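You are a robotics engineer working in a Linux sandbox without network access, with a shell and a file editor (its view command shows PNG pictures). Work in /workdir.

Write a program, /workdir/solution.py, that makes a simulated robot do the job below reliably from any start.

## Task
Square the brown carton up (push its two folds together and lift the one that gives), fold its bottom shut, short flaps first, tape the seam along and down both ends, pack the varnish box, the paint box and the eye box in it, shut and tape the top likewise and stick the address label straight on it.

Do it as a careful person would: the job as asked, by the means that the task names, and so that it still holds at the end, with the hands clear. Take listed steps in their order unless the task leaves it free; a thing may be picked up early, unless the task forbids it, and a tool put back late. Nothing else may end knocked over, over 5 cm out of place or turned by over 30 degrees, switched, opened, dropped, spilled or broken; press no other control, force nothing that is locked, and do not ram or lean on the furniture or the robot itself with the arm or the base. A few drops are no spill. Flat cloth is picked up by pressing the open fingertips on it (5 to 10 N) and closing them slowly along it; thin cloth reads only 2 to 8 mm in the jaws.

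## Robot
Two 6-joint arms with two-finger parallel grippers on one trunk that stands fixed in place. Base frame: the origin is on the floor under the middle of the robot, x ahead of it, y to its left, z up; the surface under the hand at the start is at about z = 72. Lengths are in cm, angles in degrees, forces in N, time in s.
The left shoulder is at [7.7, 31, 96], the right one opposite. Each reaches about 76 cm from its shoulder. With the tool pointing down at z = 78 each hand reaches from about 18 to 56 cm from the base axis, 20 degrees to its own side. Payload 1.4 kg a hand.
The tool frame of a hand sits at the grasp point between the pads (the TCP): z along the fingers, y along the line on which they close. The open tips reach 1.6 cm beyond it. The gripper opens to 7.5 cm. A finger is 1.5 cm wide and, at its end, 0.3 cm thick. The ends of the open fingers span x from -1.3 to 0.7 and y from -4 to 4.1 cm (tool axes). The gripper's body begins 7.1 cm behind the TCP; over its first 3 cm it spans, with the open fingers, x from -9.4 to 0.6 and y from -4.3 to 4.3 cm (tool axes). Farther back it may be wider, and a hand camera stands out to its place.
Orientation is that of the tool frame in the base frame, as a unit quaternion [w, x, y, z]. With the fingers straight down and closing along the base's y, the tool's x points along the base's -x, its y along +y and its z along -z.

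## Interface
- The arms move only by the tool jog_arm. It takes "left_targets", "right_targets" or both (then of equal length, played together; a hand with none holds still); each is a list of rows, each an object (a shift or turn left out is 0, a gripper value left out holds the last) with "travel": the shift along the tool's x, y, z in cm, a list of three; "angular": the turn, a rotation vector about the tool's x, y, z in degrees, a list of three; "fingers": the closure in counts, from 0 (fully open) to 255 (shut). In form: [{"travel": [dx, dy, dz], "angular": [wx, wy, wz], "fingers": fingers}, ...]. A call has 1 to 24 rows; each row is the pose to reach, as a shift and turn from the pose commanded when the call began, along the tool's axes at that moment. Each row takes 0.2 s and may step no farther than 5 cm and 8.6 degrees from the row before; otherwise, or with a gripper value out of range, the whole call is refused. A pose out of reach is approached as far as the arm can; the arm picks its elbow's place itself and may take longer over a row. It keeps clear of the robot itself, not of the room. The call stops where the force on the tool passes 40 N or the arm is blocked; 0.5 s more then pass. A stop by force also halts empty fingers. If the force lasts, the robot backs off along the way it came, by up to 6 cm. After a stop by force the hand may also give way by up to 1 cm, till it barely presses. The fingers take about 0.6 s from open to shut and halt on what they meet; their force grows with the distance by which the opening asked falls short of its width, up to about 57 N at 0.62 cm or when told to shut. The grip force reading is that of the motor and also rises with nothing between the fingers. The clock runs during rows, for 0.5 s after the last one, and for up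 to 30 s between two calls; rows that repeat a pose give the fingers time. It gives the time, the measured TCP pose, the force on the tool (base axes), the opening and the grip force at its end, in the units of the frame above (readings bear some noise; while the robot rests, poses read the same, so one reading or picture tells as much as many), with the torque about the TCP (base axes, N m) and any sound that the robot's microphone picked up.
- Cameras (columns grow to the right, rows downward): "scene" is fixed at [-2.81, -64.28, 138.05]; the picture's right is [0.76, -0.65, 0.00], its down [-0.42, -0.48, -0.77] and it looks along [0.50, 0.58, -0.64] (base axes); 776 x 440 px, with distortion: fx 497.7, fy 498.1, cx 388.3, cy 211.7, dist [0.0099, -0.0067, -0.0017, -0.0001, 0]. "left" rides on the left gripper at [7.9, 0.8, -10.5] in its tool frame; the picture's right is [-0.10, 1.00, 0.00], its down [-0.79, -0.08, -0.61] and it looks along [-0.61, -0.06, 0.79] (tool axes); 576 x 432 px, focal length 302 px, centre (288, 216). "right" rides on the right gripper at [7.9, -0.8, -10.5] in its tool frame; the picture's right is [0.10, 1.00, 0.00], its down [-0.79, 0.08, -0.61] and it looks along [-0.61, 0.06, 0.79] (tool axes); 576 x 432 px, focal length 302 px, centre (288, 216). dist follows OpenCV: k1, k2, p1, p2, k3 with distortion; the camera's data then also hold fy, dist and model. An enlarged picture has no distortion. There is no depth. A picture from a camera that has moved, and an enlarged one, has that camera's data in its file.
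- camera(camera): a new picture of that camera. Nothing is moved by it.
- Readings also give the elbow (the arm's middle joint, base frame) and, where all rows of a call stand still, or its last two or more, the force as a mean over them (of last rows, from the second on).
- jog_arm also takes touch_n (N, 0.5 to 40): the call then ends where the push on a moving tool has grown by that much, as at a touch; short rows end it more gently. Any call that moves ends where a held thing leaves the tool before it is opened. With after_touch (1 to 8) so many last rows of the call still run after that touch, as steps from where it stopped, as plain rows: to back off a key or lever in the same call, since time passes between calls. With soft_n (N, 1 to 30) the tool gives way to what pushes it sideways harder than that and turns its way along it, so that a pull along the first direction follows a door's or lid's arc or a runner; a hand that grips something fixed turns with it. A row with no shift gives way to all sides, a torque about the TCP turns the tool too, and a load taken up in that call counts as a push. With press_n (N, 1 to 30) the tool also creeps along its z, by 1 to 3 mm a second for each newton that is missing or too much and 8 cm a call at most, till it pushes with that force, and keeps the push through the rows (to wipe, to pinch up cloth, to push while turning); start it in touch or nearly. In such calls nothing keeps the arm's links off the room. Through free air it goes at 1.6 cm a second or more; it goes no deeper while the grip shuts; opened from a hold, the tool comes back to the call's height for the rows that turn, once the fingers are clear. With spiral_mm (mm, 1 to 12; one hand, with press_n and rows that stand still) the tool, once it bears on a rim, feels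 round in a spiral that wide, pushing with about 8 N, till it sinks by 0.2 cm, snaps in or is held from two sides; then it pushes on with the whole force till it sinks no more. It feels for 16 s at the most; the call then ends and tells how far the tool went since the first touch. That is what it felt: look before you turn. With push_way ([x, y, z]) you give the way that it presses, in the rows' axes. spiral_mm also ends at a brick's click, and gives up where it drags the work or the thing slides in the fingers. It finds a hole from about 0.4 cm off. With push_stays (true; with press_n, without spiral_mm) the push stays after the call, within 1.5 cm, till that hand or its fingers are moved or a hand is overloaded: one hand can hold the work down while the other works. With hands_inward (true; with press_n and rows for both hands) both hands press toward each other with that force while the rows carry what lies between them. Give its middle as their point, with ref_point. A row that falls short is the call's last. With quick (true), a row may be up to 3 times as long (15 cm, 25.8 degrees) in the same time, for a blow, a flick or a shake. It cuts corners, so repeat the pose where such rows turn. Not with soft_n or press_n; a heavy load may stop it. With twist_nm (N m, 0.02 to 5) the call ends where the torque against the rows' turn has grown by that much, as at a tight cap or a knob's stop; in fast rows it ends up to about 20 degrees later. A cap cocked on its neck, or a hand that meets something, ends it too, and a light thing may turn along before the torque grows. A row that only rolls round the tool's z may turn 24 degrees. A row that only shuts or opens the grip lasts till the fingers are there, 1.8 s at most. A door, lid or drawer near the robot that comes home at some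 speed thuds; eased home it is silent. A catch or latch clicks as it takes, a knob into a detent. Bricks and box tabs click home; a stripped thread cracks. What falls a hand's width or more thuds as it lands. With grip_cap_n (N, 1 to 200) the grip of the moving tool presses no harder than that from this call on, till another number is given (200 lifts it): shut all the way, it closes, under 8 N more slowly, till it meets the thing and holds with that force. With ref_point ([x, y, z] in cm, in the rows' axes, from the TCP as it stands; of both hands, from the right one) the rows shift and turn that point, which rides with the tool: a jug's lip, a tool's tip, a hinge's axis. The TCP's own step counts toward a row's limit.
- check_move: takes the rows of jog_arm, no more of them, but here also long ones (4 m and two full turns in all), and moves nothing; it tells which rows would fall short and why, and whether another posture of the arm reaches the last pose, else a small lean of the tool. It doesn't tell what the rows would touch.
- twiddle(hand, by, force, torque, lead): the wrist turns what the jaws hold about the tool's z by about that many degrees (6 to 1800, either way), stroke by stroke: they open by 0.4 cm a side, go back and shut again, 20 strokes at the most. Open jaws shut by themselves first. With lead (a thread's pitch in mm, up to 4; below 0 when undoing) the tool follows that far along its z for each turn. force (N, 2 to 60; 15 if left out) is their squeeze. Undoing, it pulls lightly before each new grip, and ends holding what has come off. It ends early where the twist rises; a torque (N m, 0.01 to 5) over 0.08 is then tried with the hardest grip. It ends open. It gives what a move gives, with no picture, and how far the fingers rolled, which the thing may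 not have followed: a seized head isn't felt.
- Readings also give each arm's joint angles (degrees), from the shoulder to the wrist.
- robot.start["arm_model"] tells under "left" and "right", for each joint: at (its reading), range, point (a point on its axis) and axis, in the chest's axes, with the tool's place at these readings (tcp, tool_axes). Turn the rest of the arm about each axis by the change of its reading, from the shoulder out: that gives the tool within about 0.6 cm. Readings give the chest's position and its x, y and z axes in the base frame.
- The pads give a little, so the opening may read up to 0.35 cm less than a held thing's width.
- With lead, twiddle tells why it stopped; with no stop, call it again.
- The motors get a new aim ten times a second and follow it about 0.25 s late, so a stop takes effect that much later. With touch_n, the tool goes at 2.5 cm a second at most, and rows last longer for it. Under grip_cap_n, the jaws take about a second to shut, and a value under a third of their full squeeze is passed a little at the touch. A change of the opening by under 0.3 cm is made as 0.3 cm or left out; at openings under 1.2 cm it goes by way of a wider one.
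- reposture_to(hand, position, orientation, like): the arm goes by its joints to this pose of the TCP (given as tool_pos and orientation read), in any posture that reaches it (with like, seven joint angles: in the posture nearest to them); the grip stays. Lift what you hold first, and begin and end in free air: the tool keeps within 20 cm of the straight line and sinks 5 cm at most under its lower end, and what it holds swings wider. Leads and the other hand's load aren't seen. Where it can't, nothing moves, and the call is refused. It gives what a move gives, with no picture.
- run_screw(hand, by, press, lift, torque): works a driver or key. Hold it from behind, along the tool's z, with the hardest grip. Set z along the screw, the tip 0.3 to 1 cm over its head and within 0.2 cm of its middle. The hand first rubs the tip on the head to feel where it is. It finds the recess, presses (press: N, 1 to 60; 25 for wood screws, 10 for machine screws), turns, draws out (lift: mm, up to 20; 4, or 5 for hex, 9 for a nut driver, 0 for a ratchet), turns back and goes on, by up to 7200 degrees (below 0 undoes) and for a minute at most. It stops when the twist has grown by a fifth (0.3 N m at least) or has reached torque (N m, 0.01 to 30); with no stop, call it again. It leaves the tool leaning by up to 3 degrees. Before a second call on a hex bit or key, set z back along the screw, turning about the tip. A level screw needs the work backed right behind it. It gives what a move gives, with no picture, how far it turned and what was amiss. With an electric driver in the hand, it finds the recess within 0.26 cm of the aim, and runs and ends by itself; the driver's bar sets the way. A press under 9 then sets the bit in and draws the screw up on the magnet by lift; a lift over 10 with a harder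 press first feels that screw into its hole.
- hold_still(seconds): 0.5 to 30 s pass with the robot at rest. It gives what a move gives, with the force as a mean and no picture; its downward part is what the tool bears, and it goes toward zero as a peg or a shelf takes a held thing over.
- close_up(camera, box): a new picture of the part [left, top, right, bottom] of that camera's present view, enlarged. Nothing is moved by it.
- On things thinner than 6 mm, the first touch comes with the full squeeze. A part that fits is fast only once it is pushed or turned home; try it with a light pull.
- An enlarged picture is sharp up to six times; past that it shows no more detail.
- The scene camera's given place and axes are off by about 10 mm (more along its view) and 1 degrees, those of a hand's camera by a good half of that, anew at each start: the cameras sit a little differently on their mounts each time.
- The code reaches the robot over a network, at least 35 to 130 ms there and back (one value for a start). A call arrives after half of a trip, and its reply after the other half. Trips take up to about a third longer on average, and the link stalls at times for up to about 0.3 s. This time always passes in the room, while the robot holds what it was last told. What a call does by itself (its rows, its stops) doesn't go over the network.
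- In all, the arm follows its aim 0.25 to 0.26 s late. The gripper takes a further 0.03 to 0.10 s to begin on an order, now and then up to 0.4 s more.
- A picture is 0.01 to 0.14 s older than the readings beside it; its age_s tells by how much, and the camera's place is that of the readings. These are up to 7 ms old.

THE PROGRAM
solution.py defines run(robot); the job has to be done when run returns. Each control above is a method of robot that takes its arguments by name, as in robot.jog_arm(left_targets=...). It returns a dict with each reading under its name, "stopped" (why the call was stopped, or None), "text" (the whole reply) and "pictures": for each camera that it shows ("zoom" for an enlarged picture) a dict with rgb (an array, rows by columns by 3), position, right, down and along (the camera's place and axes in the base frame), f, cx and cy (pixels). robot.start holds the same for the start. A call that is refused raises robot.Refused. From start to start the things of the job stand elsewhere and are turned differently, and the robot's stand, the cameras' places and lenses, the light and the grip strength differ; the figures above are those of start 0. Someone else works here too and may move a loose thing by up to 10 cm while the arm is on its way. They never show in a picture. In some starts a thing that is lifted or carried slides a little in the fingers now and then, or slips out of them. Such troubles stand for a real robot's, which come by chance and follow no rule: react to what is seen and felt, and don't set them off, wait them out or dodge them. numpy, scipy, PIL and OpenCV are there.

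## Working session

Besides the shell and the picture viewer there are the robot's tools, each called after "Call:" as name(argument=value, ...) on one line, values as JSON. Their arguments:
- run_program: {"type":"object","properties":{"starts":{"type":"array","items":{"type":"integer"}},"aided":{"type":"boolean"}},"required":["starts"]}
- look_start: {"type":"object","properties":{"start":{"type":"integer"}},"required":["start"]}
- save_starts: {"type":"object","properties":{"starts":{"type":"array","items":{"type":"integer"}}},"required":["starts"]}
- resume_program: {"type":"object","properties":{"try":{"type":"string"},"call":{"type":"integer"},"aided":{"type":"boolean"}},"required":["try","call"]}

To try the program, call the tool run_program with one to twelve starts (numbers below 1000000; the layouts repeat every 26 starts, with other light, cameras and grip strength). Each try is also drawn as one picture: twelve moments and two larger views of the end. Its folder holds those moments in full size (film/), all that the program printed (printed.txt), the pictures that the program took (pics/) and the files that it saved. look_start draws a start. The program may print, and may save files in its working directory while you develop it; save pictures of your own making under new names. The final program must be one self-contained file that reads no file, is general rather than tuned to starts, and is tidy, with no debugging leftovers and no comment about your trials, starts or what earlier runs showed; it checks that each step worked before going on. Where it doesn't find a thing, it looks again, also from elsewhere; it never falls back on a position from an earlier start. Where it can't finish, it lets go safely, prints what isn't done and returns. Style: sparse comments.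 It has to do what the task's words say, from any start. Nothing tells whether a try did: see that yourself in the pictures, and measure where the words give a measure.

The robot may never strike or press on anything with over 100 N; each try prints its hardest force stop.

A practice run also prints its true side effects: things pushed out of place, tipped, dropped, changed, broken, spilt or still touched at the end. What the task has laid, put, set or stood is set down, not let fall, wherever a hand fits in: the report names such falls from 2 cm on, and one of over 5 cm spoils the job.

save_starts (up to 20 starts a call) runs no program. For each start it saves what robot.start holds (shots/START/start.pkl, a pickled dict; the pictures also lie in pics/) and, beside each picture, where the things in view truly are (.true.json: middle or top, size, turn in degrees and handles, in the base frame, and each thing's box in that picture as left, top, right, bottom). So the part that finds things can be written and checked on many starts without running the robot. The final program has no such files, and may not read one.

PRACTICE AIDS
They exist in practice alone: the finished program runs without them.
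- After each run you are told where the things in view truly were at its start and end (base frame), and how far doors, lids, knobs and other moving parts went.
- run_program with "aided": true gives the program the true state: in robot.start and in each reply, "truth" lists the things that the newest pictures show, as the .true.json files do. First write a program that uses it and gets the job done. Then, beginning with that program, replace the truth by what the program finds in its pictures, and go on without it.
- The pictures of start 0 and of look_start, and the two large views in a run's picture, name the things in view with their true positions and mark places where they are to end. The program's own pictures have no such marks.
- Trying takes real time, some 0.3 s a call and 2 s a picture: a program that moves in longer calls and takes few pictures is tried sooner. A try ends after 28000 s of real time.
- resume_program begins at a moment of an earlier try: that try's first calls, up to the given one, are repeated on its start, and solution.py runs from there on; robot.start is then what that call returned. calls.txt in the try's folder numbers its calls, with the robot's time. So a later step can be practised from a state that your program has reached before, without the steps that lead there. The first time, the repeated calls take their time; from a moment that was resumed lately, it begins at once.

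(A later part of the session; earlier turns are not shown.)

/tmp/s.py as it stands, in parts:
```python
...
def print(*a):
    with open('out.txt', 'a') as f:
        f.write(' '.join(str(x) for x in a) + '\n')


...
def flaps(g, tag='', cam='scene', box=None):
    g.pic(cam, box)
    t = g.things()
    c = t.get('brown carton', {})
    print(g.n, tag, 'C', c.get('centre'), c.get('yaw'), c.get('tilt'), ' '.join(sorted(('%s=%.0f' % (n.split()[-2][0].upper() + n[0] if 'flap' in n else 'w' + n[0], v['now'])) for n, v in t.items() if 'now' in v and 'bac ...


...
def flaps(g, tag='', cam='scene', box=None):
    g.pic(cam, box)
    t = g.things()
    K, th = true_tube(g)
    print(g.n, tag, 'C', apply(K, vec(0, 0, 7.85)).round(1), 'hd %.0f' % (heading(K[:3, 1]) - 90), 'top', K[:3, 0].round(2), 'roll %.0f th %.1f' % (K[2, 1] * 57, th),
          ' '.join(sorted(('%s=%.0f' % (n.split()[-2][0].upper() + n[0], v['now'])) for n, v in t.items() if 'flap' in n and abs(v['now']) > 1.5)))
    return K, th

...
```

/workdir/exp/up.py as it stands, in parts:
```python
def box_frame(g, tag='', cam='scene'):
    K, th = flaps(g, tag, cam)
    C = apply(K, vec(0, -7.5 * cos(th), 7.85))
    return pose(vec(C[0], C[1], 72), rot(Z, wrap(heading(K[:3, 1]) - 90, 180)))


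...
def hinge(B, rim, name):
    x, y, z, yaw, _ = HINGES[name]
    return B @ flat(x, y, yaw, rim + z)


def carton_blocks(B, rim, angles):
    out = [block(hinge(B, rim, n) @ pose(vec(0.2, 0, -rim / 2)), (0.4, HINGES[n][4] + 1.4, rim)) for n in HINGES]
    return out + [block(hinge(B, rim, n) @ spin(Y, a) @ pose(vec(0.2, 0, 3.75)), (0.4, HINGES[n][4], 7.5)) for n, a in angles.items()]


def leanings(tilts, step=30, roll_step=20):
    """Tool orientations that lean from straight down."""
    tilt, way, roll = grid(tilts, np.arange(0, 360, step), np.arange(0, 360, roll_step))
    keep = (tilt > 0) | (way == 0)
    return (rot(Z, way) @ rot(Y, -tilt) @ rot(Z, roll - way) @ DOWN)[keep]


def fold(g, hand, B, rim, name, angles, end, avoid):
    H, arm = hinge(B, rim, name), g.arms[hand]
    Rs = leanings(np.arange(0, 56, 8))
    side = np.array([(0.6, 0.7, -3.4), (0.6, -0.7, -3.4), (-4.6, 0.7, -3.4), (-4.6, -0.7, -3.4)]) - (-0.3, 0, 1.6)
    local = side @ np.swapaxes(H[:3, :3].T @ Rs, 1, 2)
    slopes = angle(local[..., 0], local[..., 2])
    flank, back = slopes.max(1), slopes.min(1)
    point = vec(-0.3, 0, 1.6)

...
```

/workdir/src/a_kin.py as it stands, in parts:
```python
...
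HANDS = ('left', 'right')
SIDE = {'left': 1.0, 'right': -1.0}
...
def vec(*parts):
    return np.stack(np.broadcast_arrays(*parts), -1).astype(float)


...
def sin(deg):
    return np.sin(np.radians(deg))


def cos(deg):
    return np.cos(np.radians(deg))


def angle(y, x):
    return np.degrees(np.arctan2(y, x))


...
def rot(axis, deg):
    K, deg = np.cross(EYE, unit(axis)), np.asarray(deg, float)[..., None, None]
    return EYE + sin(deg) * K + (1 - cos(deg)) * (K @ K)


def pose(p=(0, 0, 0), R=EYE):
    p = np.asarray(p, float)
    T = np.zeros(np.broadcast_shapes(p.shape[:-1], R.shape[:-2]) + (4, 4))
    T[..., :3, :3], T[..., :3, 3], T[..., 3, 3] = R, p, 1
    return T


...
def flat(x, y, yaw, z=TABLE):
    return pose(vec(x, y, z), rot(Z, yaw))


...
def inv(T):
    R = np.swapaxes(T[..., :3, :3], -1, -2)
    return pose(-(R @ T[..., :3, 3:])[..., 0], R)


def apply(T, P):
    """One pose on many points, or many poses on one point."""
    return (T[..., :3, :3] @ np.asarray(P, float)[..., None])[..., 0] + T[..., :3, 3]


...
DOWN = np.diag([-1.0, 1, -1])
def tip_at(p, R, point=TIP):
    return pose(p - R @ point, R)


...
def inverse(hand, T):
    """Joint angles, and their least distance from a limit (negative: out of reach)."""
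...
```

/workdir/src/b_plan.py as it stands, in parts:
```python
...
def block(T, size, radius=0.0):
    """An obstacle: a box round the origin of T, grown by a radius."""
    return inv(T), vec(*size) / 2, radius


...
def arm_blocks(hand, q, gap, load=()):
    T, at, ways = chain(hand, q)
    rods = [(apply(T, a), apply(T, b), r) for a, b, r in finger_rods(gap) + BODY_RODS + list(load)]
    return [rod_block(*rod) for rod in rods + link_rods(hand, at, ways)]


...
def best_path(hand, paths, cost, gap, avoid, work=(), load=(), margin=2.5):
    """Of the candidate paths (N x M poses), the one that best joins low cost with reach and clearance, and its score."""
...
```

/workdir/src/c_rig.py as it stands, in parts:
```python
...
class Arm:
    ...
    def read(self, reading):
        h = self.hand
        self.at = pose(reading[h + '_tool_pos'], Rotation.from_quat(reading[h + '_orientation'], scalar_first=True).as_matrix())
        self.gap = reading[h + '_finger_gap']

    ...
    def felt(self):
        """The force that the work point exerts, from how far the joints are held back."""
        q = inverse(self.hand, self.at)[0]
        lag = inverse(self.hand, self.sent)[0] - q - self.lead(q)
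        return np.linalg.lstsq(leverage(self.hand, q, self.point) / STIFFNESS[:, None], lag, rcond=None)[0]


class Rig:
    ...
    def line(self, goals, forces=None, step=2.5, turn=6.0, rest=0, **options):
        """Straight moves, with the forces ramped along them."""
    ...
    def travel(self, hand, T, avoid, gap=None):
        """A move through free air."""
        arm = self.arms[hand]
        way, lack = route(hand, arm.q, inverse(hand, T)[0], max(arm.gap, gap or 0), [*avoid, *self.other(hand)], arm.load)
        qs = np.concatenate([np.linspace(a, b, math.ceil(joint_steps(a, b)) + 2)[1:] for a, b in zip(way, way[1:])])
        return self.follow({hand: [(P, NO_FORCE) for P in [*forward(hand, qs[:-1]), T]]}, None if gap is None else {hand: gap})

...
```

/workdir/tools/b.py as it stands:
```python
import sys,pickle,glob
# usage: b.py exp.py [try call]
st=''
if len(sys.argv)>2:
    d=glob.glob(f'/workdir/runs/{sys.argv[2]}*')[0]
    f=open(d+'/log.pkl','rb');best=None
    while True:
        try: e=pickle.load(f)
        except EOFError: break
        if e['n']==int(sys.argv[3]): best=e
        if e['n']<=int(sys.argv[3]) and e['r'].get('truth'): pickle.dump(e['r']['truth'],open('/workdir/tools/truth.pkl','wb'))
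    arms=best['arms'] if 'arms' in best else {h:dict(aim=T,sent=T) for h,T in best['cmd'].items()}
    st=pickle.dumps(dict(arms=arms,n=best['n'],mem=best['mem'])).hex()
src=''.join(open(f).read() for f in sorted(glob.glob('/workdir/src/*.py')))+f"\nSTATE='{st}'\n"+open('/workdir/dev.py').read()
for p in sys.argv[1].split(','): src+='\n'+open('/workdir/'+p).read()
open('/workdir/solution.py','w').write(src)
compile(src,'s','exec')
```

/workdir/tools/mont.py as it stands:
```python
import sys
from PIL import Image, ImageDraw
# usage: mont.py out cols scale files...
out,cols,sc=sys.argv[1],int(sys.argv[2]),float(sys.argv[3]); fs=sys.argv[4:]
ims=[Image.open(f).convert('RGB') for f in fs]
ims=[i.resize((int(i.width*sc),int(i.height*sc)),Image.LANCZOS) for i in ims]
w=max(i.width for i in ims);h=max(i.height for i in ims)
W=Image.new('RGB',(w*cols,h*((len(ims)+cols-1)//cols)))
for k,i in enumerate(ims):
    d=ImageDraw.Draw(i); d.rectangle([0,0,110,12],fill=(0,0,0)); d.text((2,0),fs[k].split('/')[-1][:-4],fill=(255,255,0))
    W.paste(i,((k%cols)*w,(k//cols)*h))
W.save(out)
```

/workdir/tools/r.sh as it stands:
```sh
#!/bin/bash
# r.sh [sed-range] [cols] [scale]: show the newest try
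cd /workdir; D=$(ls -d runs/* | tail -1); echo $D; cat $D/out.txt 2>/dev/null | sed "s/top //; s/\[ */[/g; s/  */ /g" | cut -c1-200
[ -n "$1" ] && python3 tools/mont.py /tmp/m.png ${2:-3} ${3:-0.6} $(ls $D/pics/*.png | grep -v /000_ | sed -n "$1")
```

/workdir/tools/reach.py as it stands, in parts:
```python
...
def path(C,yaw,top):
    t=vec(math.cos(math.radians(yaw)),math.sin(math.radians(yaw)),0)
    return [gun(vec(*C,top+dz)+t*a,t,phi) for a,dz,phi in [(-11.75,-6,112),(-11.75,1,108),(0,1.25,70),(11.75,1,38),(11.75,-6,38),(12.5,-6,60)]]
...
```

Call:
resume_program(try="033_start30", call=66, aided=true)

```text
start 30: the program ran to its end; ended at 145 s after 78 calls; force stops 0; side effects: none; picture: runs/035_start30/film.png
truly, at the start (base frame, cm): brown carton middle [38.8, -14.5, 72.2], turned -90.0 degrees; varnish box middle [31.3, 28.8, 74.1], turned 90.0 degrees; brown carton inside top [34.3, -14.5, 79.8], turned -90.0 degrees; paint box middle [27.0, 3.2, 73.6], turned -145.0 degrees; eye box middle [27.3, 19.8, 73.4], turned -170.0 degrees; address label middle [50.3, 12.0, 79.5], turned -90.0 degrees; brown carton left wall middle [38.8, -11.5, 72.8], turned to 2.0 degrees (shut 90.0, open 0.0); brown carton left bottom flap middle [30.3, -11.5, 72.8], turned to 0.0 degrees (shut 90.0, open 0.0); brown carton front bottom flap middle [29.9, -14.5, 72.2], turned to 0.0 degrees (shut 90.0, open 0.0); brown carton left top flap middle [47.3, -11.5, 72.8], turned to 0.0 degrees (shut 90.0, open 0.0); brown carton front top flap middle [47.7, -14.5, 72.2], turned to 0.0 degrees (shut 90.0, open 0.0); label feeder middle [52.9, 12.0, 75.7], turned -90.0 degrees; brown carton back wall middle [38.8, -29.5, 73.1], turned to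 178.0 degrees (shut 90.0, open 0.0); brown carton back bottom flap middle [29.9, -29.5, 73.1], turned to 0.0 degrees (shut 90.0, open 0.0); brown carton back top flap middle [47.7, -29.5, 73.1], turned to 0.0 degrees (shut 90.0, open 0.0); brown carton right wall middle [38.8, -32.5, 72.4], turned to 2.0 degrees (shut 90.0, open 0.0)
truly, at the end (base frame, cm): brown carton middle [36.9, -9.9, 84.6], turned -105.0 degrees; varnish box middle [31.3, 28.8, 74.1], turned 90.0 degrees; brown carton inside top [44.3, -11.9, 89.1], turned -105.0 degrees; paint box middle [26.4, 1.2, 73.6], turned -152.0 degrees; eye box middle [27.3, 19.8, 73.4], turned -170.0 degrees; address label middle [50.3, 12.0, 79.5], turned -90.0 degrees; brown carton front bottom flap middle [36.9, -9.9, 93.5], turned to 0.4 degrees (shut 90.0, open 0.0); brown carton left bottom flap middle [46.3, -3.7, 92.7], turned to 26.8 degrees (shut 90.0, open 0.0); brown carton right bottom flap middle [41.9, -21.4, 92.9], turned to 22.0 degrees (shut 90.0, open 0.0); brown carton left wall middle [46.9, -2.1, 84.6], turned to 85.1 degrees (shut 90.0, open 0.0); brown carton front top flap middle [36.9, -9.9, 75.8], turned to -0.3 degrees (shut 90.0, open 0.0); brown carton right wall middle [41.4, -22.8, 84.6], turned to 85.1 degrees (shut 90.0, open 0.0); brown carton back bottom flap middle [51.3, -15.0, 93.5], turned to 0.8 degrees (shut 90.0, open 0.0); brown carton back wall middle [51.4, -15.0, 84.6], turned to 94.9 degrees (shut 90.0, open 0.0); brown carton left top flap middle [46.9, -2.1, 76.2], turned to 0.0 degrees (shut 90.0, open 0.0); brown carton right top flap middle [41.4, -22.8, 76.2], turned to -0.0 degrees (shut 90.0, open 0.0)
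truly, parts that move: brown carton left wall turns from 90 (shut) to 0 (open) degrees: 2 at the start, 2 to 91.3 on the way, 85.1 at the end; brown carton left bottom flap turns from 90 (shut) to 0 (open) degrees: 0 at the start, -0.1 to 53.9 on the way, 26.8 at the end; brown carton front bottom flap turns from 90 (shut) to 0 (open) degrees: 0 at the start, -3.1 to 0.8 on the way, 0.4 at the end; brown carton left top flap turns from 90 (shut) to 0 (open) degrees: 0 at the start, 0 to 0 on the way, 0 at the end; brown carton front top flap turns from 90 (shut) to 0 (open) degrees: 0 at the start, -1.6 to 4.3 on the way, -0.3 at the end; brown carton back wall turns from 90 (shut) to 0 (open) degrees: 178 at the start, 88.7 to 178 on the way, 94.9 at the end; brown carton back bottom flap turns from 90 (shut) to 0 (open) degrees: 0 at the start, -5 to 1 on the way, 0.8 at the end; brown carton back top flap turns from 90 (shut) to 0 (open) degrees: 0 at the start, -1.8 to 2.1 on the way, 2.1 at the end
```

```bash
cd /workdir && tools/r.sh
```

```text
runs/035_start30
67 free C [39.9 -15.6 84.6] hd -12 [0. -0. -1.] roll -0 th 91.3 
fold right right flank 41 back -10 z [0. 0. -1.] x [-0.17 -0.98 0. ] room 11.0 clear 1.7
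72 0 C [39.9 -15.6 84.6] hd -12 [-0. -0. -1.] roll -0 th 91.2 Br=3
 [0.3 0.8 -4.8]
75 30 C [40.9 -12.1 84.6] hd -12 [-0. -0. -1.] roll -0 th 77.8 Br=19
 [-0.2 0.7 -6.3]
78 60 C [42.2 -6.7 84.6] hd -9 [-0. -0. -1.] roll -0 th 81.5 Br=15
 [-0.7 1.5 0.4]
81 90 C [42.2 -6.7 84.6] hd -9 [-0. -0. -1.] roll -0 th 81.5 Bb=-2 Br=27
 [-0.5 -0.9 -5. ]
84 120 C [42.2 -6.7 84.6] hd -9 [0. 0. -1.] roll 0 th 81.7 Bb=-5 Br=43
 [-0.5 -2.3 -5.6]
86 135 C [42.4 -7.1 84.6] hd -11 [-0. -0. -1.] roll -0 th 84.0 Bb=-3 Br=49
 [-0.7 -3.1 -4.8]
89 after C [42.8 -5.2 84.6] hd -11 [-0. -0. -1.] roll -0 th 84.1 Br=22
fold left right flank 40 back 4 z [0.35 0.2 -0.91] x [-0.74 0.66 -0.14] room 9.0 clear 0.5
94 0 C [42.8 -5.2 84.6] hd -11 [0. -0. -1.] roll 0 th 84.1 Br=22
 [-0.2 -0.9 -3.4]
97 30 C [42.7 -6.9 84.6] hd -12 [-0. 0. -1.] roll 0 th 84.0 Bl=11 Br=22
 [-0.5 -1.4 -4.3]
100 60 C [42.8 -7. 84.6] hd -11 [-0. 0. -1.] roll 0 th 84.4 Bl=18 Br=22
 [0.4 -1.2 -7. ]
103 90 C [43.1 -7.1 84.6] hd -12 [-0. 0. -1.] roll 0 th 84.3 Bl=25 Br=22 Tf=-2
 [0.3 -0.5 -9. ]
106 120 C [42.8 -7.2 84.6] hd -12 [-0. 0. -1.] roll 0 th 84.8 Bf=-3 Bl=51 Br=22
 [-0.4 0. -6. ]
108 135 C [42.8 -7.2 84.6] hd -12 [0. 0. -1.] roll 0 th 85.0 Bf=-3 Bl=54 Br=22 Tb=2
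 [-0.6 0.3 -6.2]
111 after C [41.5 -9.9 84.6] hd -11 [-0. 0. -1.] roll 0 th 82.5 Bl=27 Br=22
fold far right flank 34 back -1 z [0.41 0. -0.91] x [-0.16 0.98 -0.07] room 15.0 clear 1.9
115 0 C [41.4 -9.9 84.6] hd -11 [-0. -0. -1.] roll -0 th 82.5 Bl=27 Br=22
 [-1.3 0.1 -4.2]
118 30 C [38.7 -9.4 84.6] hd -10 [0. -0. -1.] roll 0 th 83.0 Bl=27 Br=22 Tb=-2
 [-1.8 0.1 -5.4]
121 60 C [38.1 -9.5 84.6] hd -13 [0. -0. -1.] roll 0 th 85.5 Bl=27 Br=22 Tb=-2
 [-1.7 1.2 -8.1]
124 90 C [38.2 -9.5 84.6] hd -13 [0. -0. -1.] roll -0 th 85.5 Bl=27 Br=22
 [-0.3 2.2 -11.1]
127 after C [36.6 -9.4 84.6] hd -16 [0. -0. -1.] roll 0 th 85.5 Bl=27 Br=22 Tf=2
fold near right flank 31 back -16 z [-0.2 0.35 -0.91] x [0.46 -0.79 -0.41] room 17.0 clear 2.2
132 0 C [36.7 -9.4 84.6] hd -16 [-0. 0. -1.] roll 0 th 85.2 Bl=27 Br=22
 [0.2 -0.4 -2.3]
135 30 C [40.8 -10.7 84.6] hd -15 [-0. 0. -1.] roll 0 th 85.1 Bl=27 Br=22
 [0.4 0.1 -0.9]
138 60 C [43.3 -11.5 84.6] hd -16 [-0. 0. -1.] roll -0 th 85.1 Bl=27 Br=22
 [-0. 0.1 -1.8]
141 90 C [44.3 -11.8 84.6] hd -15 [0. 0. -1.] roll 0 th 85.1 Bl=27 Br=22 Tb=2
 [0.1 -0.3 -0.2]
144 after C [44.3 -11.8 84.6] hd -15 [-0. 0. -1.] roll 0 th 85.1 Bl=27 Br=22
```

```bash
cd /workdir
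python3 - <<'EOF'
s=open('exp/up.py').read()
s=s[:s.index("def fold(")]+'''OPPOSITE = dict(near='far', far='near', left='right', right='left')
END = vec(-0.3, 0, 1.6)
FLANK = np.array([(0.6, 0.7, -3.4), (0.6, -0.7, -3.4), (-4.6, 0.7, -3.4), (-4.6, -0.7, -3.4)]) - END


def flanks(H, Rs):
    local = FLANK @ np.swapaxes(H[:3, :3].T @ Rs, 1, 2)
    slopes = angle(local[..., 0], local[..., 2])
    return slopes.max(1), slopes.min(1)


def plan_fold(B, rim, name, angles, end, avoid):
    H, G = hinge(B, rim, name), hinge(B, rim, OPPOSITE[name])
    Rs = leanings(np.arange(0, 73, 8))
    flank, back = flanks(H, Rs)

    def track(a, lift=0.0):
        f = np.maximum(flank, a)
        p = 7.5 * vec(sin(a), 0, cos(a)) - 2.3 * vec(sin(f), 0, cos(f)) + (0.4 + lift) * vec(-cos(f), 0, sin(f))
        return tip_at(apply(H, p), Rs, END)

    stops = np.arange(0, end + 1, 15)
    pushes = np.stack([track(0, 3)] + [track(a) for a in stops] + [track(80, 2), track(45, 3.5)], 1)
    push_cost = ((flank - 25) / 15) ** 2 + (np.maximum(end - 170 - back, 0) / 5) ** 2
    backs = np.stack([tip_at(apply(G, vec(-d, 0, -2.5)), Rs, END) for d in (3.5, 0.4)], 1)
    back_cost = (np.maximum(flanks(G, Rs)[0] + 12, 0) / 5) ** 2
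    fixed = carton_blocks(B, rim, {n: a for n, a in angles.items() if n != name})
    plans = []
    for pusher, backer in (HANDS, HANDS[::-1]):
        i, a = best_path(pusher, pushes, push_cost, 0, avoid + fixed[4:], fixed[:4])
        swept = sum((arm_blocks(pusher, q, 0)[6:] for q in inverse(pusher, pushes[i, 1::2])[0]), [])
        j, b = best_path(backer, backs, back_cost, 0, avoid + swept, fixed)
        plans.append((a + b, a, b, pusher, backer, pushes[i], backs[j], flank[i]))
    print('plan', name, [(p[3], round(p[1], 1), round(p[2], 1)) for p in plans])
    return min(plans, key=lambda p: p[0])[3:] + (stops,)


def fold(g, B, rim, name, angles, end, avoid):
    pusher, backer, push, back, flank, stops = plan_fold(B, rim, name, angles, end, avoid)
    print('fold', name, pusher, 'flank %.0f' % flank, 'z', push[0][:3, 2], 'x', push[0][:3, 0], 'back z', back[0][:3, 2], back[0][:3, 0])
    Q = hinge(B, rim, name)[:3, :3]
    g.left.point = g.right.point = END
    around = avoid + carton_blocks(B, rim, angles)
    g.travel(pusher, PARK[pusher], around, gap=0)
    g.travel(backer, back[0], around, gap=0)
    g.travel(pusher, push[0], around, gap=0)
    g.line({pusher: push[1], backer: back[1]}, step=1)
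    N = 4.5 if name in HANDS else 6
    for a, T in zip(stops, push[1:]):
        n = min(1, 0.4 + a / 40) * N
        g.line({pusher: T, backer: back[1]}, {pusher: Q @ vec(n * max(cos(a), 0), 0, -n * sin(min(a, 90)) - 3 * max(cos(a), 0)), backer: -Q[:, 0] * n * max(cos(a), 0)}, step=1, rest=1)
        if a % 30 == 0 or a == end:
            flaps(g, a); print('      ', Q.T @ g.arms[pusher].felt().round(1), Q.T @ g.arms[backer].felt().round(1))
    g.line({pusher: push[-2], backer: back[0]}, step=1.5)
    g.line({pusher: push[-1]})


PARK = {h: pose(vec(30, SIDE[h] * 36, 104), rot(Y, -20) @ DOWN) for h in HANDS}
'''
open('exp/up.py','w').write(s)
EOF
cat > exp/e1.py <<'EOF'
@guarded
def run(g):
    L, R = g.left, g.right
    A = dict(near=0, far=0, left=0, right=0)
    avoid = [block(flat(69.2, -22, 0, 85.3), (19.3, 42, 26.5))]
    B = box_frame(g, 'free')
    g.travel('left', PARK['left'], avoid + carton_blocks(B, 17.6, A))
    for name, end, rest in (('right', 135, 85), ('left', 135, 85), ('far', 90, 45), ('near', 90, 45)):
        fold(g, B, 17.6, name, A, end, avoid)
        A[name] = rest
        B = box_frame(g, 'after')
EOF
python3 tools/b.py exp/up.py,exp/e1.py 033_start30 66 && time python3 tools/dry.py 30 v | grep -v "^ \|^[0-9]"
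```

```text
plan right [('left', np.float64(35.9), np.float64(31.6)), ('right', np.float64(1.8), np.float64(0.0))]
fold right right flank 33 z [ 0.    0.14 -0.99] x [-0.17 -0.98 -0.14] back z [-0.   -0.95 -0.31] [ 0.94  0.11 -0.33]
plan left [('left', np.float64(4.1), np.float64(0.0)), ('right', np.float64(4.2), np.float64(117.2))]
fold left left flank 18 z [-0.   -0.41 -0.91] x [ 0.17  0.9  -0.4 ] back z [ 0.32  0.56 -0.77] [0.38 0.66 0.64]
plan far [('left', np.float64(8.8), np.float64(0.0)), ('right', np.float64(0.1), np.float64(0.0))]
fold far right flank 23 z [ 0.24  0.14 -0.96] x [-0.47 -0.85 -0.24] back z [ 0.78 -0.45 -0.44] [ 0.14  0.8  -0.58]
plan near [('left', np.float64(0.2), np.float64(7.0)), ('right', np.float64(0.1), np.float64(94.0))]
fold near left flank 19 z [ 0.35 -0.2  -0.91] x [-0.94 -0.04 -0.35] back z [-0.12  0.07 -0.99] [0.18 0.98 0.05]
calls 91 rows 490
real	0m2.275s
user	0m3.279s
sys	0m0.099s
```

Call:
resume_program(try="033_start30", call=66, aided=true)

```text
start 30: the program ran to its end; ended at 188 s after 90 calls; force stops 0; side effects: none; picture: runs/036_start30/film.png
truly, at the start (base frame, cm): brown carton middle [38.8, -14.5, 72.2], turned -90.0 degrees; varnish box middle [31.3, 28.8, 74.1], turned 90.0 degrees; brown carton inside top [34.3, -14.5, 79.8], turned -90.0 degrees; paint box middle [27.0, 3.2, 73.6], turned -145.0 degrees; eye box middle [27.3, 19.8, 73.4], turned -170.0 degrees; address label middle [50.3, 12.0, 79.5], turned -90.0 degrees; brown carton left wall middle [38.8, -11.5, 72.8], turned to 2.0 degrees (shut 90.0, open 0.0); brown carton left bottom flap middle [30.3, -11.5, 72.8], turned to 0.0 degrees (shut 90.0, open 0.0); brown carton front bottom flap middle [29.9, -14.5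, 72.2], turned to 0.0 degrees (shut 90.0, open 0.0); brown carton left top flap middle [47.3, -11.5, 72.8], turned to 0.0 degrees (shut 90.0, open 0.0); brown carton front top flap middle [47.7, -14.5, 72.2], turned to 0.0 degrees (shut 90.0, open 0.0); label feeder middle [52.9, 12.0, 75.7], turned -90.0 degrees; brown carton back wall middle [38.8, -29.5, 73.1], turned to 178.0 degrees (shut 90.0, open 0.0); brown carton back bottom flap middle [29.9, -29.5, 73.1], turned to 0.0 degrees (shut 90.0, open 0.0); brown carton back top flap middle [47.7, -29.5, 73.1], turned to 0.0 degrees (shut 90.0, open 0.0); brown carton right wall middle [38.8, -32.5, 72.4], turned to 2.0 degrees (shut 90.0, open 0.0)
truly, at the end (base frame, cm): brown carton middle [28.7, -20.3, 84.6], turned -99.0 degrees; varnish box middle [31.3, 28.8, 74.1], turned 90.0 degrees; brown carton inside top [36.2, -21.6, 89.1], turned -99.0 degrees; paint box middle [27.8, 0.9, 73.6], turned -155.0 degrees; eye box middle [27.3, 19.8, 73.4], turned -170.0 degrees; address label middle [50.3, 12.0, 79.5], turned -90.0 degrees; brown carton back bottom flap middle [43.6, -23.4, 93.5], turned to 1.3 degrees (shut 90.0, open 0.0); brown carton back wall middle [43.7, -23.4, 84.6], turned to 92.3 degrees (shut 90.0, open 0.0); brown carton front bottom flap middle [28.7, -20.3, 93.5], turned to 1.4 degrees (shut 90.0, open 0.0); brown carton back top flap middle [43.6, -23.4, 75.8], turned to 1.5 degrees (shut 90.0, open 0.0); brown carton right bottom flap middle [35.1, -28.9, 90.8], turned to 67.0 degrees (shut 90.0, open 0.0); brown carton left bottom flap middle [37.8, -11.9, 93.1], turned to 8.9 degrees (shut 90.0, open 0.0); brown carton right wall middle [34.5, -32.4, 84.6], turned to 87.7 degrees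 (shut 90.0, open 0.0); brown carton left wall middle [37.9, -11.3, 84.6], turned to 87.7 degrees (shut 90.0, open 0.0); brown carton front top flap middle [28.6, -20.3, 75.8], turned to -0.5 degrees (shut 90.0, open 0.0); leaflet middle [69.2, -22.0, 85.3], turned -90.0 degrees
truly, parts that move: brown carton left wall turns from 90 (shut) to 0 (open) degrees: 2 at the start, 2 to 91.3 on the way, 87.7 at the end; brown carton left bottom flap turns from 90 (shut) to 0 (open) degrees: 0 at the start, -0.1 to 22.1 on the way, 8.9 at the end; brown carton front bottom flap turns from 90 (shut) to 0 (open) degrees: 0 at the start, 0 to 2.3 on the way, 1.4 at the end; brown carton left top flap turns from 90 (shut) to 0 (open) degrees: 0 at the start, 0 to 0 on the way, 0 at the end; brown carton front top flap turns from 90 (shut) to 0 (open) degrees: 0 at the start, -4.9 to 5 on the way, -0.5 at the end; brown carton back wall turns from 90 (shut) to 0 (open) degrees: 178 at the start, 88.7 to 178 on the way, 92.3 at the end; brown carton back bottom flap turns from 90 (shut) to 0 (open) degrees: 0 at the start, -0.2 to 2.8 on the way, 1.3 at the end; brown carton back top flap turns from 90 (shut) to 0 (open) degrees: 0 at the start, -1.3 to 5.2 on the way, 1.5 at the end
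```

```bash
cd /workdir && tools/r.sh
```

```text
runs/036_start30
67 free C [39.9 -15.6 84.6] hd -12 [0. -0. -1.] roll -0 th 91.3 
plan right [('left', np.float64(35.9), np.float64(31.6)), ('right', np.float64(1.8), np.float64(0.0))]
fold right right flank 33 z [0. 0.14 -0.99] x [-0.17 -0.98 -0.14] back z [-0. -0.95 -0.31] [0.94 0.11 -0.33]
75 0 C [39.9 -15.4 84.6] hd -12 [0. 0. -1.] roll 0 th 90.6 Br=4
 [0.9 0.08 -2.1 ] [0.86 1.3 0.8 ]
78 30 C [39.9 -15.4 84.6] hd -12 [0. 0. -1.] roll 0 th 90.5 Br=34
 [3.63 0.24 -2.4 ] [-0.83 1.56 0.9 ]
81 60 C [39.9 -15.4 84.6] hd -12 [-0. 0. -1.] roll 0 th 90.4 Br=63
 [2.74 0.57 -2.3 ] [0.62 1.45 1. ]
84 90 C [39.9 -15.4 84.6] hd -12 [0. 0. -1.] roll 0 th 90.4 Br=89
 [1.23 0.46 -3.5 ] [2.27 1.39 0.7 ]
87 120 C [39.9 -15.4 84.6] hd -12 [0. 0. -1.] roll 0 th 90.4 Br=123
 [0.98 0.71 -3.1 ] [2.4 1.72 0.7 ]
89 135 C [39.4 -17.2 84.6] hd -11 [0. -0. -1.] roll 0 th 86.9 Br=124
 [-0. 0.51 -1.2 ] [2.4 1.72 0.7 ]
92 after C [39.1 -18.1 84.6] hd -11 [-0. 0. -1.] roll 0 th 87.4 Br=67
plan left [('left', np.float64(8.2), np.float64(0.0)), ('right', np.float64(2.5), np.float64(161.3))]
fold left left flank 10 z [-0. -0.53 -0.85] x [0.17 0.84 -0.52] back z [0.41 0.72 -0.56] [-0.34 0.69 0.64]
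101 0 C [39.1 -18.1 84.6] hd -11 [-0. 0. -1.] roll -0 th 87.2 Bl=2 Br=67
 [0.88 -0.34 -1.4 ] [0.49 -0.92 0.8 ]
104 30 C [39. -18.3 84.6] hd -11 [-0. 0. -1.] roll -0 th 87.2 Bl=14 Br=67
 [4.59 -0.52 -2. ] [-2.06 -0.41 0.3 ]
107 60 C [38.9 -18.7 84.6] hd -11 [0. -0. -1.] roll -0 th 87.1 Bl=18 Br=67
 [6.2 0.1 -5. ] [-1.92 -0.58 0.1 ]
110 90 C [39.1 -18.9 84.6] hd -11 [-0. 0. -1.] roll -0 th 87.2 Bl=22 Br=67 Tb=2
 [6.46 1.38 -8.1 ] [-1.16 -0.33 -0.2 ]
113 120 C [39.5 -19.1 84.6] hd -11 [-0. 0. -1.] roll -0 th 87.2 Bl=21 Br=67 Tb=5 Tf=-3
 [8.58 3.02 -14.4 ] [-1.12 -0.53 -0.1 ]
115 135 C [40. -19.3 84.6] hd -11 [-0. 0. -1.] roll 0 th 87.6 Bl=19 Br=67 Tf=-5
 [8.44 3.2 -16.1 ] [-1.37 -0.27 -0.3 ]
118 after C [38.8 -21.8 84.6] hd -7 [-0. 0. -1.] roll -0 th 87.1 Bl=9 Br=67
plan far [('left', np.float64(12.8), np.float64(1.8)), ('right', np.float64(0.1), np.float64(0.6))]
fold far right flank 25 z [0.24 0.14 -0.96] x [-0.47 -0.85 -0.24] back z [0.78 -0.45 -0.44] [0.14 0.8 -0.58]
125 0 C [39. -22.1 84.6] hd -8 [-0. 0. -1.] roll -0 th 88.3 Bb=3 Bl=9 Br=67 Tb=2
 [2.23 -0.12 -3. ] [-2.01 -0.05 0.4 ]
128 30 C [38.6 -22.1 84.9] hd -8 [0.03 -0. -1. ] roll -0 th 88.3 Bb=3 Bl=9 Br=67
 [7.88 -0.11 -6.6 ] [-5.58 0.3 0. ]
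131 60 C [38.2 -22. 84.6] hd -8 [-0. 0. -1.] roll 0 th 89.5 Bb=3 Bl=9 Br=67 Tf=5
 [8.14 -0.58 -8.1 ] [-4.6 0.52 -0.1 ]
134 90 C [38.2 -21.9 84.6] hd -8 [-0. 0. -1.] roll 0 th 88.9 Bb=3 Bl=9 Br=67 Tf=2
 [2.12 -1.65 -15. ] [-1.26 -0.36 0.3 ]
137 after C [35.5 -21.5 84.6] hd -10 [-0. 0. -1.] roll 0 th 88.2 Bl=9 Br=67
plan near [('left', np.float64(0.4), np.float64(2.2)), ('right', np.float64(0.1), np.float64(84.4))]
fold near left flank 23 z [0.26 -0.46 -0.85] x [-0.88 0.24 -0.41] back z [-0.2 0.35 -0.91] [-0.21 -0.93 -0.31]
STOP 142 stopped in row 2 (left hand): the arm was blocked (arm near the other arm); the commanded pose is now the meas
144 0 C [35.5 -21.5 84.6] hd -10 [0. 0. -1.] roll 0 th 88.2 Bl=9 Br=67
 [3.41 -2.16 -6.5 ] [-0.74 1.4 -2.4 ]
147 30 C [35.5 -21.5 84.6] hd -10 [0. 0. -1.] roll 0 th 88.2 Bl=9 Br=67
 [5.27 -1.74 -9.6 ] [-2.9 1.54 -2.9 ]
150 60 C [35.6 -21.5 84.6] hd -10 [-0. 0. -1.] roll 0 th 88.2 Bl=9 Br=67
 [4.27 -3.03 -13.1 ] [-1.42 1.18 -2.2 ]
153 90 C [36.1 -21.5 84.6] hd -10 [0. 0. -1.] roll 0 th 87.7 Bf=2 Bl=9 Br=67
 [3.83 -4.02 -14.9 ] [-0.92 0.66 -1.1 ]
156 after C [36.2 -21.6 84.6] hd -9 [0. 0. -1.] roll 0 th 87.7 Bl=9 Br=67
```

```bash
cd /workdir && ls runs/036_start30/pics | grep png | tr '\n' ' '; tools/r.sh '3p;5p;9p;11p;13p;14p' 2 1 | tail -0
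```

```text
083_scene.png 084_scene.png 095_scene.png 098_scene.png 101_scene.png 104_scene.png 107_scene.png 109_scene.png 112_scene.png 124_scene.png 127_scene.png 130_scene.png 133_scene.png 136_scene.png 138_scene.png 141_scene.png 150_scene.png 153_scene.png 156_scene.png 159_scene.png 162_scene.png 170_scene.png 173_scene.png 176_scene.png 179_scene.png 182_scene.png 
```

View /tmp/m.png

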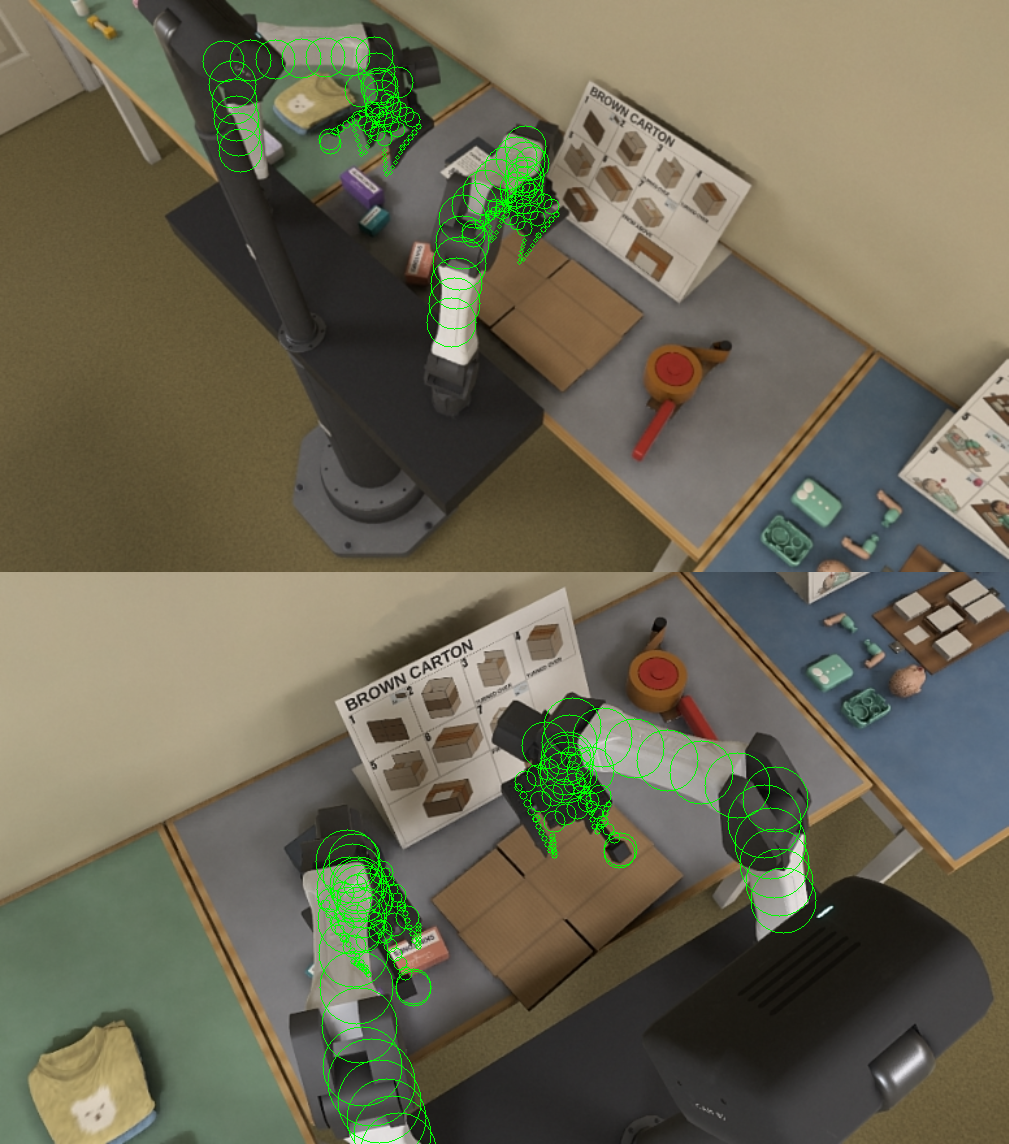

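```bash
cd /workdir && P=runs/036_start30/pics; python3 - <<'EOF'
import cv2,numpy as np
P='/workdir/runs/036_start30/pics/'
ims=[cv2.resize(cv2.imread(P+n+'_scene.png')[40:300,240:540],None,fx=1.7,fy=1.7) for n in('098','107','124','127','133','138')]
cv2.imwrite('/tmp/m.png',np.vstack([np.hstack(ims[:3]),np.hstack(ims[3:])]))
EOF
```

```text
(no output)
```

View /tmp/m.png

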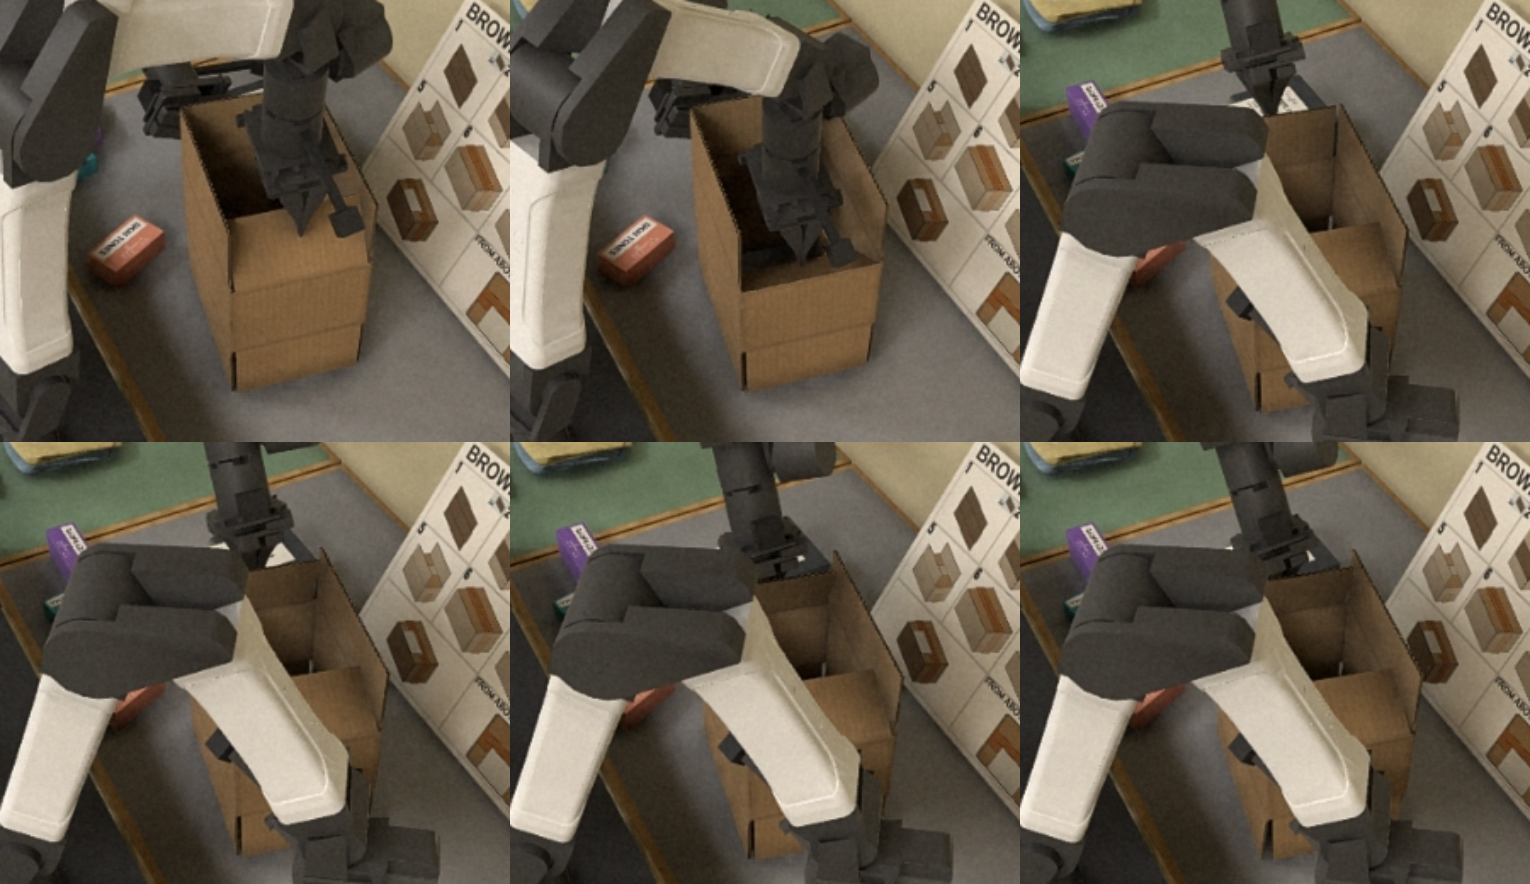

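```bash
cd /workdir && cat > tools/ns.py <<'EOF'
"""from ns import *: the final code's names, for offline use."""
import glob,json,pickle,sys,os
exec(''.join(open(f).read() for f in sorted(glob.glob('/workdir/src/*.py'))))
np.set_printoptions(precision=2,suppress=True,linewidth=170)
def log(t):
    f=open(glob.glob(f'/workdir/runs/{t}*')[0]+'/log.pkl','rb');L=[]
    while True:
        try: L.append(pickle.load(f))
        except EOFError: return L
EOF
python3 - <<'EOF'
import sys;sys.path.insert(0,'/workdir/tools')
from ns import *
L=log('036')
END=vec(-.3,0,1.6)
for rng,h,H in(((73,91),'right',flat(39.9,-15.6,-12)@flat(0,-10.7,90,17.2)),((99,116),'left',flat(39.1,-18.1,-11)@flat(0,10.7,-90,17.2))):
  for e in L:
    if rng[0]<=e['n']<=rng[1] and not e['pics']:
        a=e['arms'][h];print(e['n'],h,'aim',apply(inv(H)@a['aim'],END),'at',apply(inv(H)@a['at'],END),'sent',apply(inv(H)@a['sent'],END), H[:3,:3].T@e['r'][h+'_contact_force'])
EOF
```

```text
73 right aim [-1.39 -0.09  5.79] at [-1.46 -0.14  5.73] sent [-1.19 -0.01  5.24] [-1.29 -0.17  1.4 ]
74 right aim [-1.39 -0.09  5.79] at [-0.86 -0.19  5.63] sent [-0.27  0.06  4.69] [-1.07 -0.74  4.9 ]
76 right aim [ 0.56 -0.07  5.54] at [ 1.09 -0.21  5.28] sent [ 2.67 -0.59  4.82] [-4.69  1.87  1.2 ]
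77 right aim [ 2.36 -0.06  4.79] at [ 2.41 -0.28  4.34] sent [ 4.73 -0.59  3.87] [-5.67  3.09  1.2 ]
79 right aim [ 3.6  -0.06  3.96] at [ 3.55 -0.29  3.31] sent [5.26 0.08 2.39] [-2.56 -2.38  3.8 ]
80 right aim [ 4.51 -0.05  2.95] at [ 4.15 -0.27  2.38] sent [5.64 0.23 1.32] [-2.69 -1.29  4.8 ]
82 right aim [ 5.12 -0.05  1.73] at [ 4.62 -0.25  1.21] sent [5.63 0.39 0.14] [-2.03 -1.04  5.  ]
83 right aim [ 5.4  -0.04  0.4 ] at [ 4.74 -0.25  0.22] sent [ 5.23  0.53 -1.09] [-1.36 -1.31  5.2 ]
85 right aim [ 5.33 -0.04 -0.96] at [ 4.65 -0.29 -1.01] sent [ 5.02  0.5  -2.43] [-1.39 -1.63  5.8 ]
86 right aim [ 4.91 -0.05 -2.25] at [ 4.46 -0.32 -2.47] sent [ 4.45  0.46 -3.71] [-0.28  2.29  4.9 ]
88 right aim [ 4.16 -0.05 -3.39] at [ 4.29 -0.12 -3.99] sent [ 3.74  0.53 -4.81] [ 0.68 -0.78  2.6 ]
90 right aim [ 4.91 -0.05  3.27] at [ 4.92 -0.19  3.3 ] sent [ 5.06 -0.19  3.99] [-1.03 -0.93 -1.6 ]
91 right aim [ 1.12 -0.07  6.43] at [ 1.09 -0.19  6.58] sent [ 1.15 -0.24  7.11] [ 0.67  1.68 -2.3 ]
99 left aim [-0.47  0.01  5.3 ] at [-0.46  0.11  5.21] sent [-0.12  0.36  4.97] [-2.57 -4.58 -1.6 ]
100 left aim [-0.47  0.01  5.3 ] at [-0.04  0.12  4.85] sent [ 0.35 -0.32  3.81] [-1.01 -1.11  0.5 ]
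102 left aim [1.28 0.01 5.13] at [ 1.12 -0.37  3.95] sent [ 2.64 -0.95  3.35] [-6.26 -4.48 -0.7 ]
103 left aim [2.57 0.   4.7 ] at [1.32 0.07 3.09] sent [ 4.18 -1.    2.52] [-6.65 -0.89  2.7 ]
105 left aim [ 3.71 -0.    3.96] at [1.39 0.07 2.16] sent [ 4.83 -1.    1.37] [-7.06  0.16  4.  ]
106 left aim [ 4.62 -0.01  2.95] at [1.53 0.08 1.64] sent [ 5.06 -1.09 -0.01] [-7.68  2.28  6.8 ]
108 left aim [ 5.24 -0.01  1.73] at [ 1.36 -0.07  0.31] sent [ 4.71 -1.45 -1.94] [-9.19 -1.99  6.5 ]
109 left aim [ 5.52 -0.01  0.4 ] at [1.44 0.17 0.22] sent [ 4.34 -1.35 -3.19] [-9.26 -0.07 11.6 ]
111 left aim [ 5.44 -0.01 -0.96] at [1.48 0.3  0.16] sent [ 4.13 -1.34 -4.52] [-5.66  1.34 15.2 ]
112 left aim [ 5.02 -0.01 -2.25] at [1.48 0.63 0.16] sent [ 3.77 -0.95 -4.01] [-6.03  1.17 13.9 ]
114 left aim [ 4.28 -0.   -3.39] at [1.51 1.21 0.05] sent [ 3.05 -1.02 -5.12] [-5.38  2.01 15.9 ]
116 left aim [ 5.02 -0.01  3.27] at [4.37 0.26 2.89] sent [ 5.13 -0.08  2.7 ] [-6.15 -6.6  -2.2 ]
```

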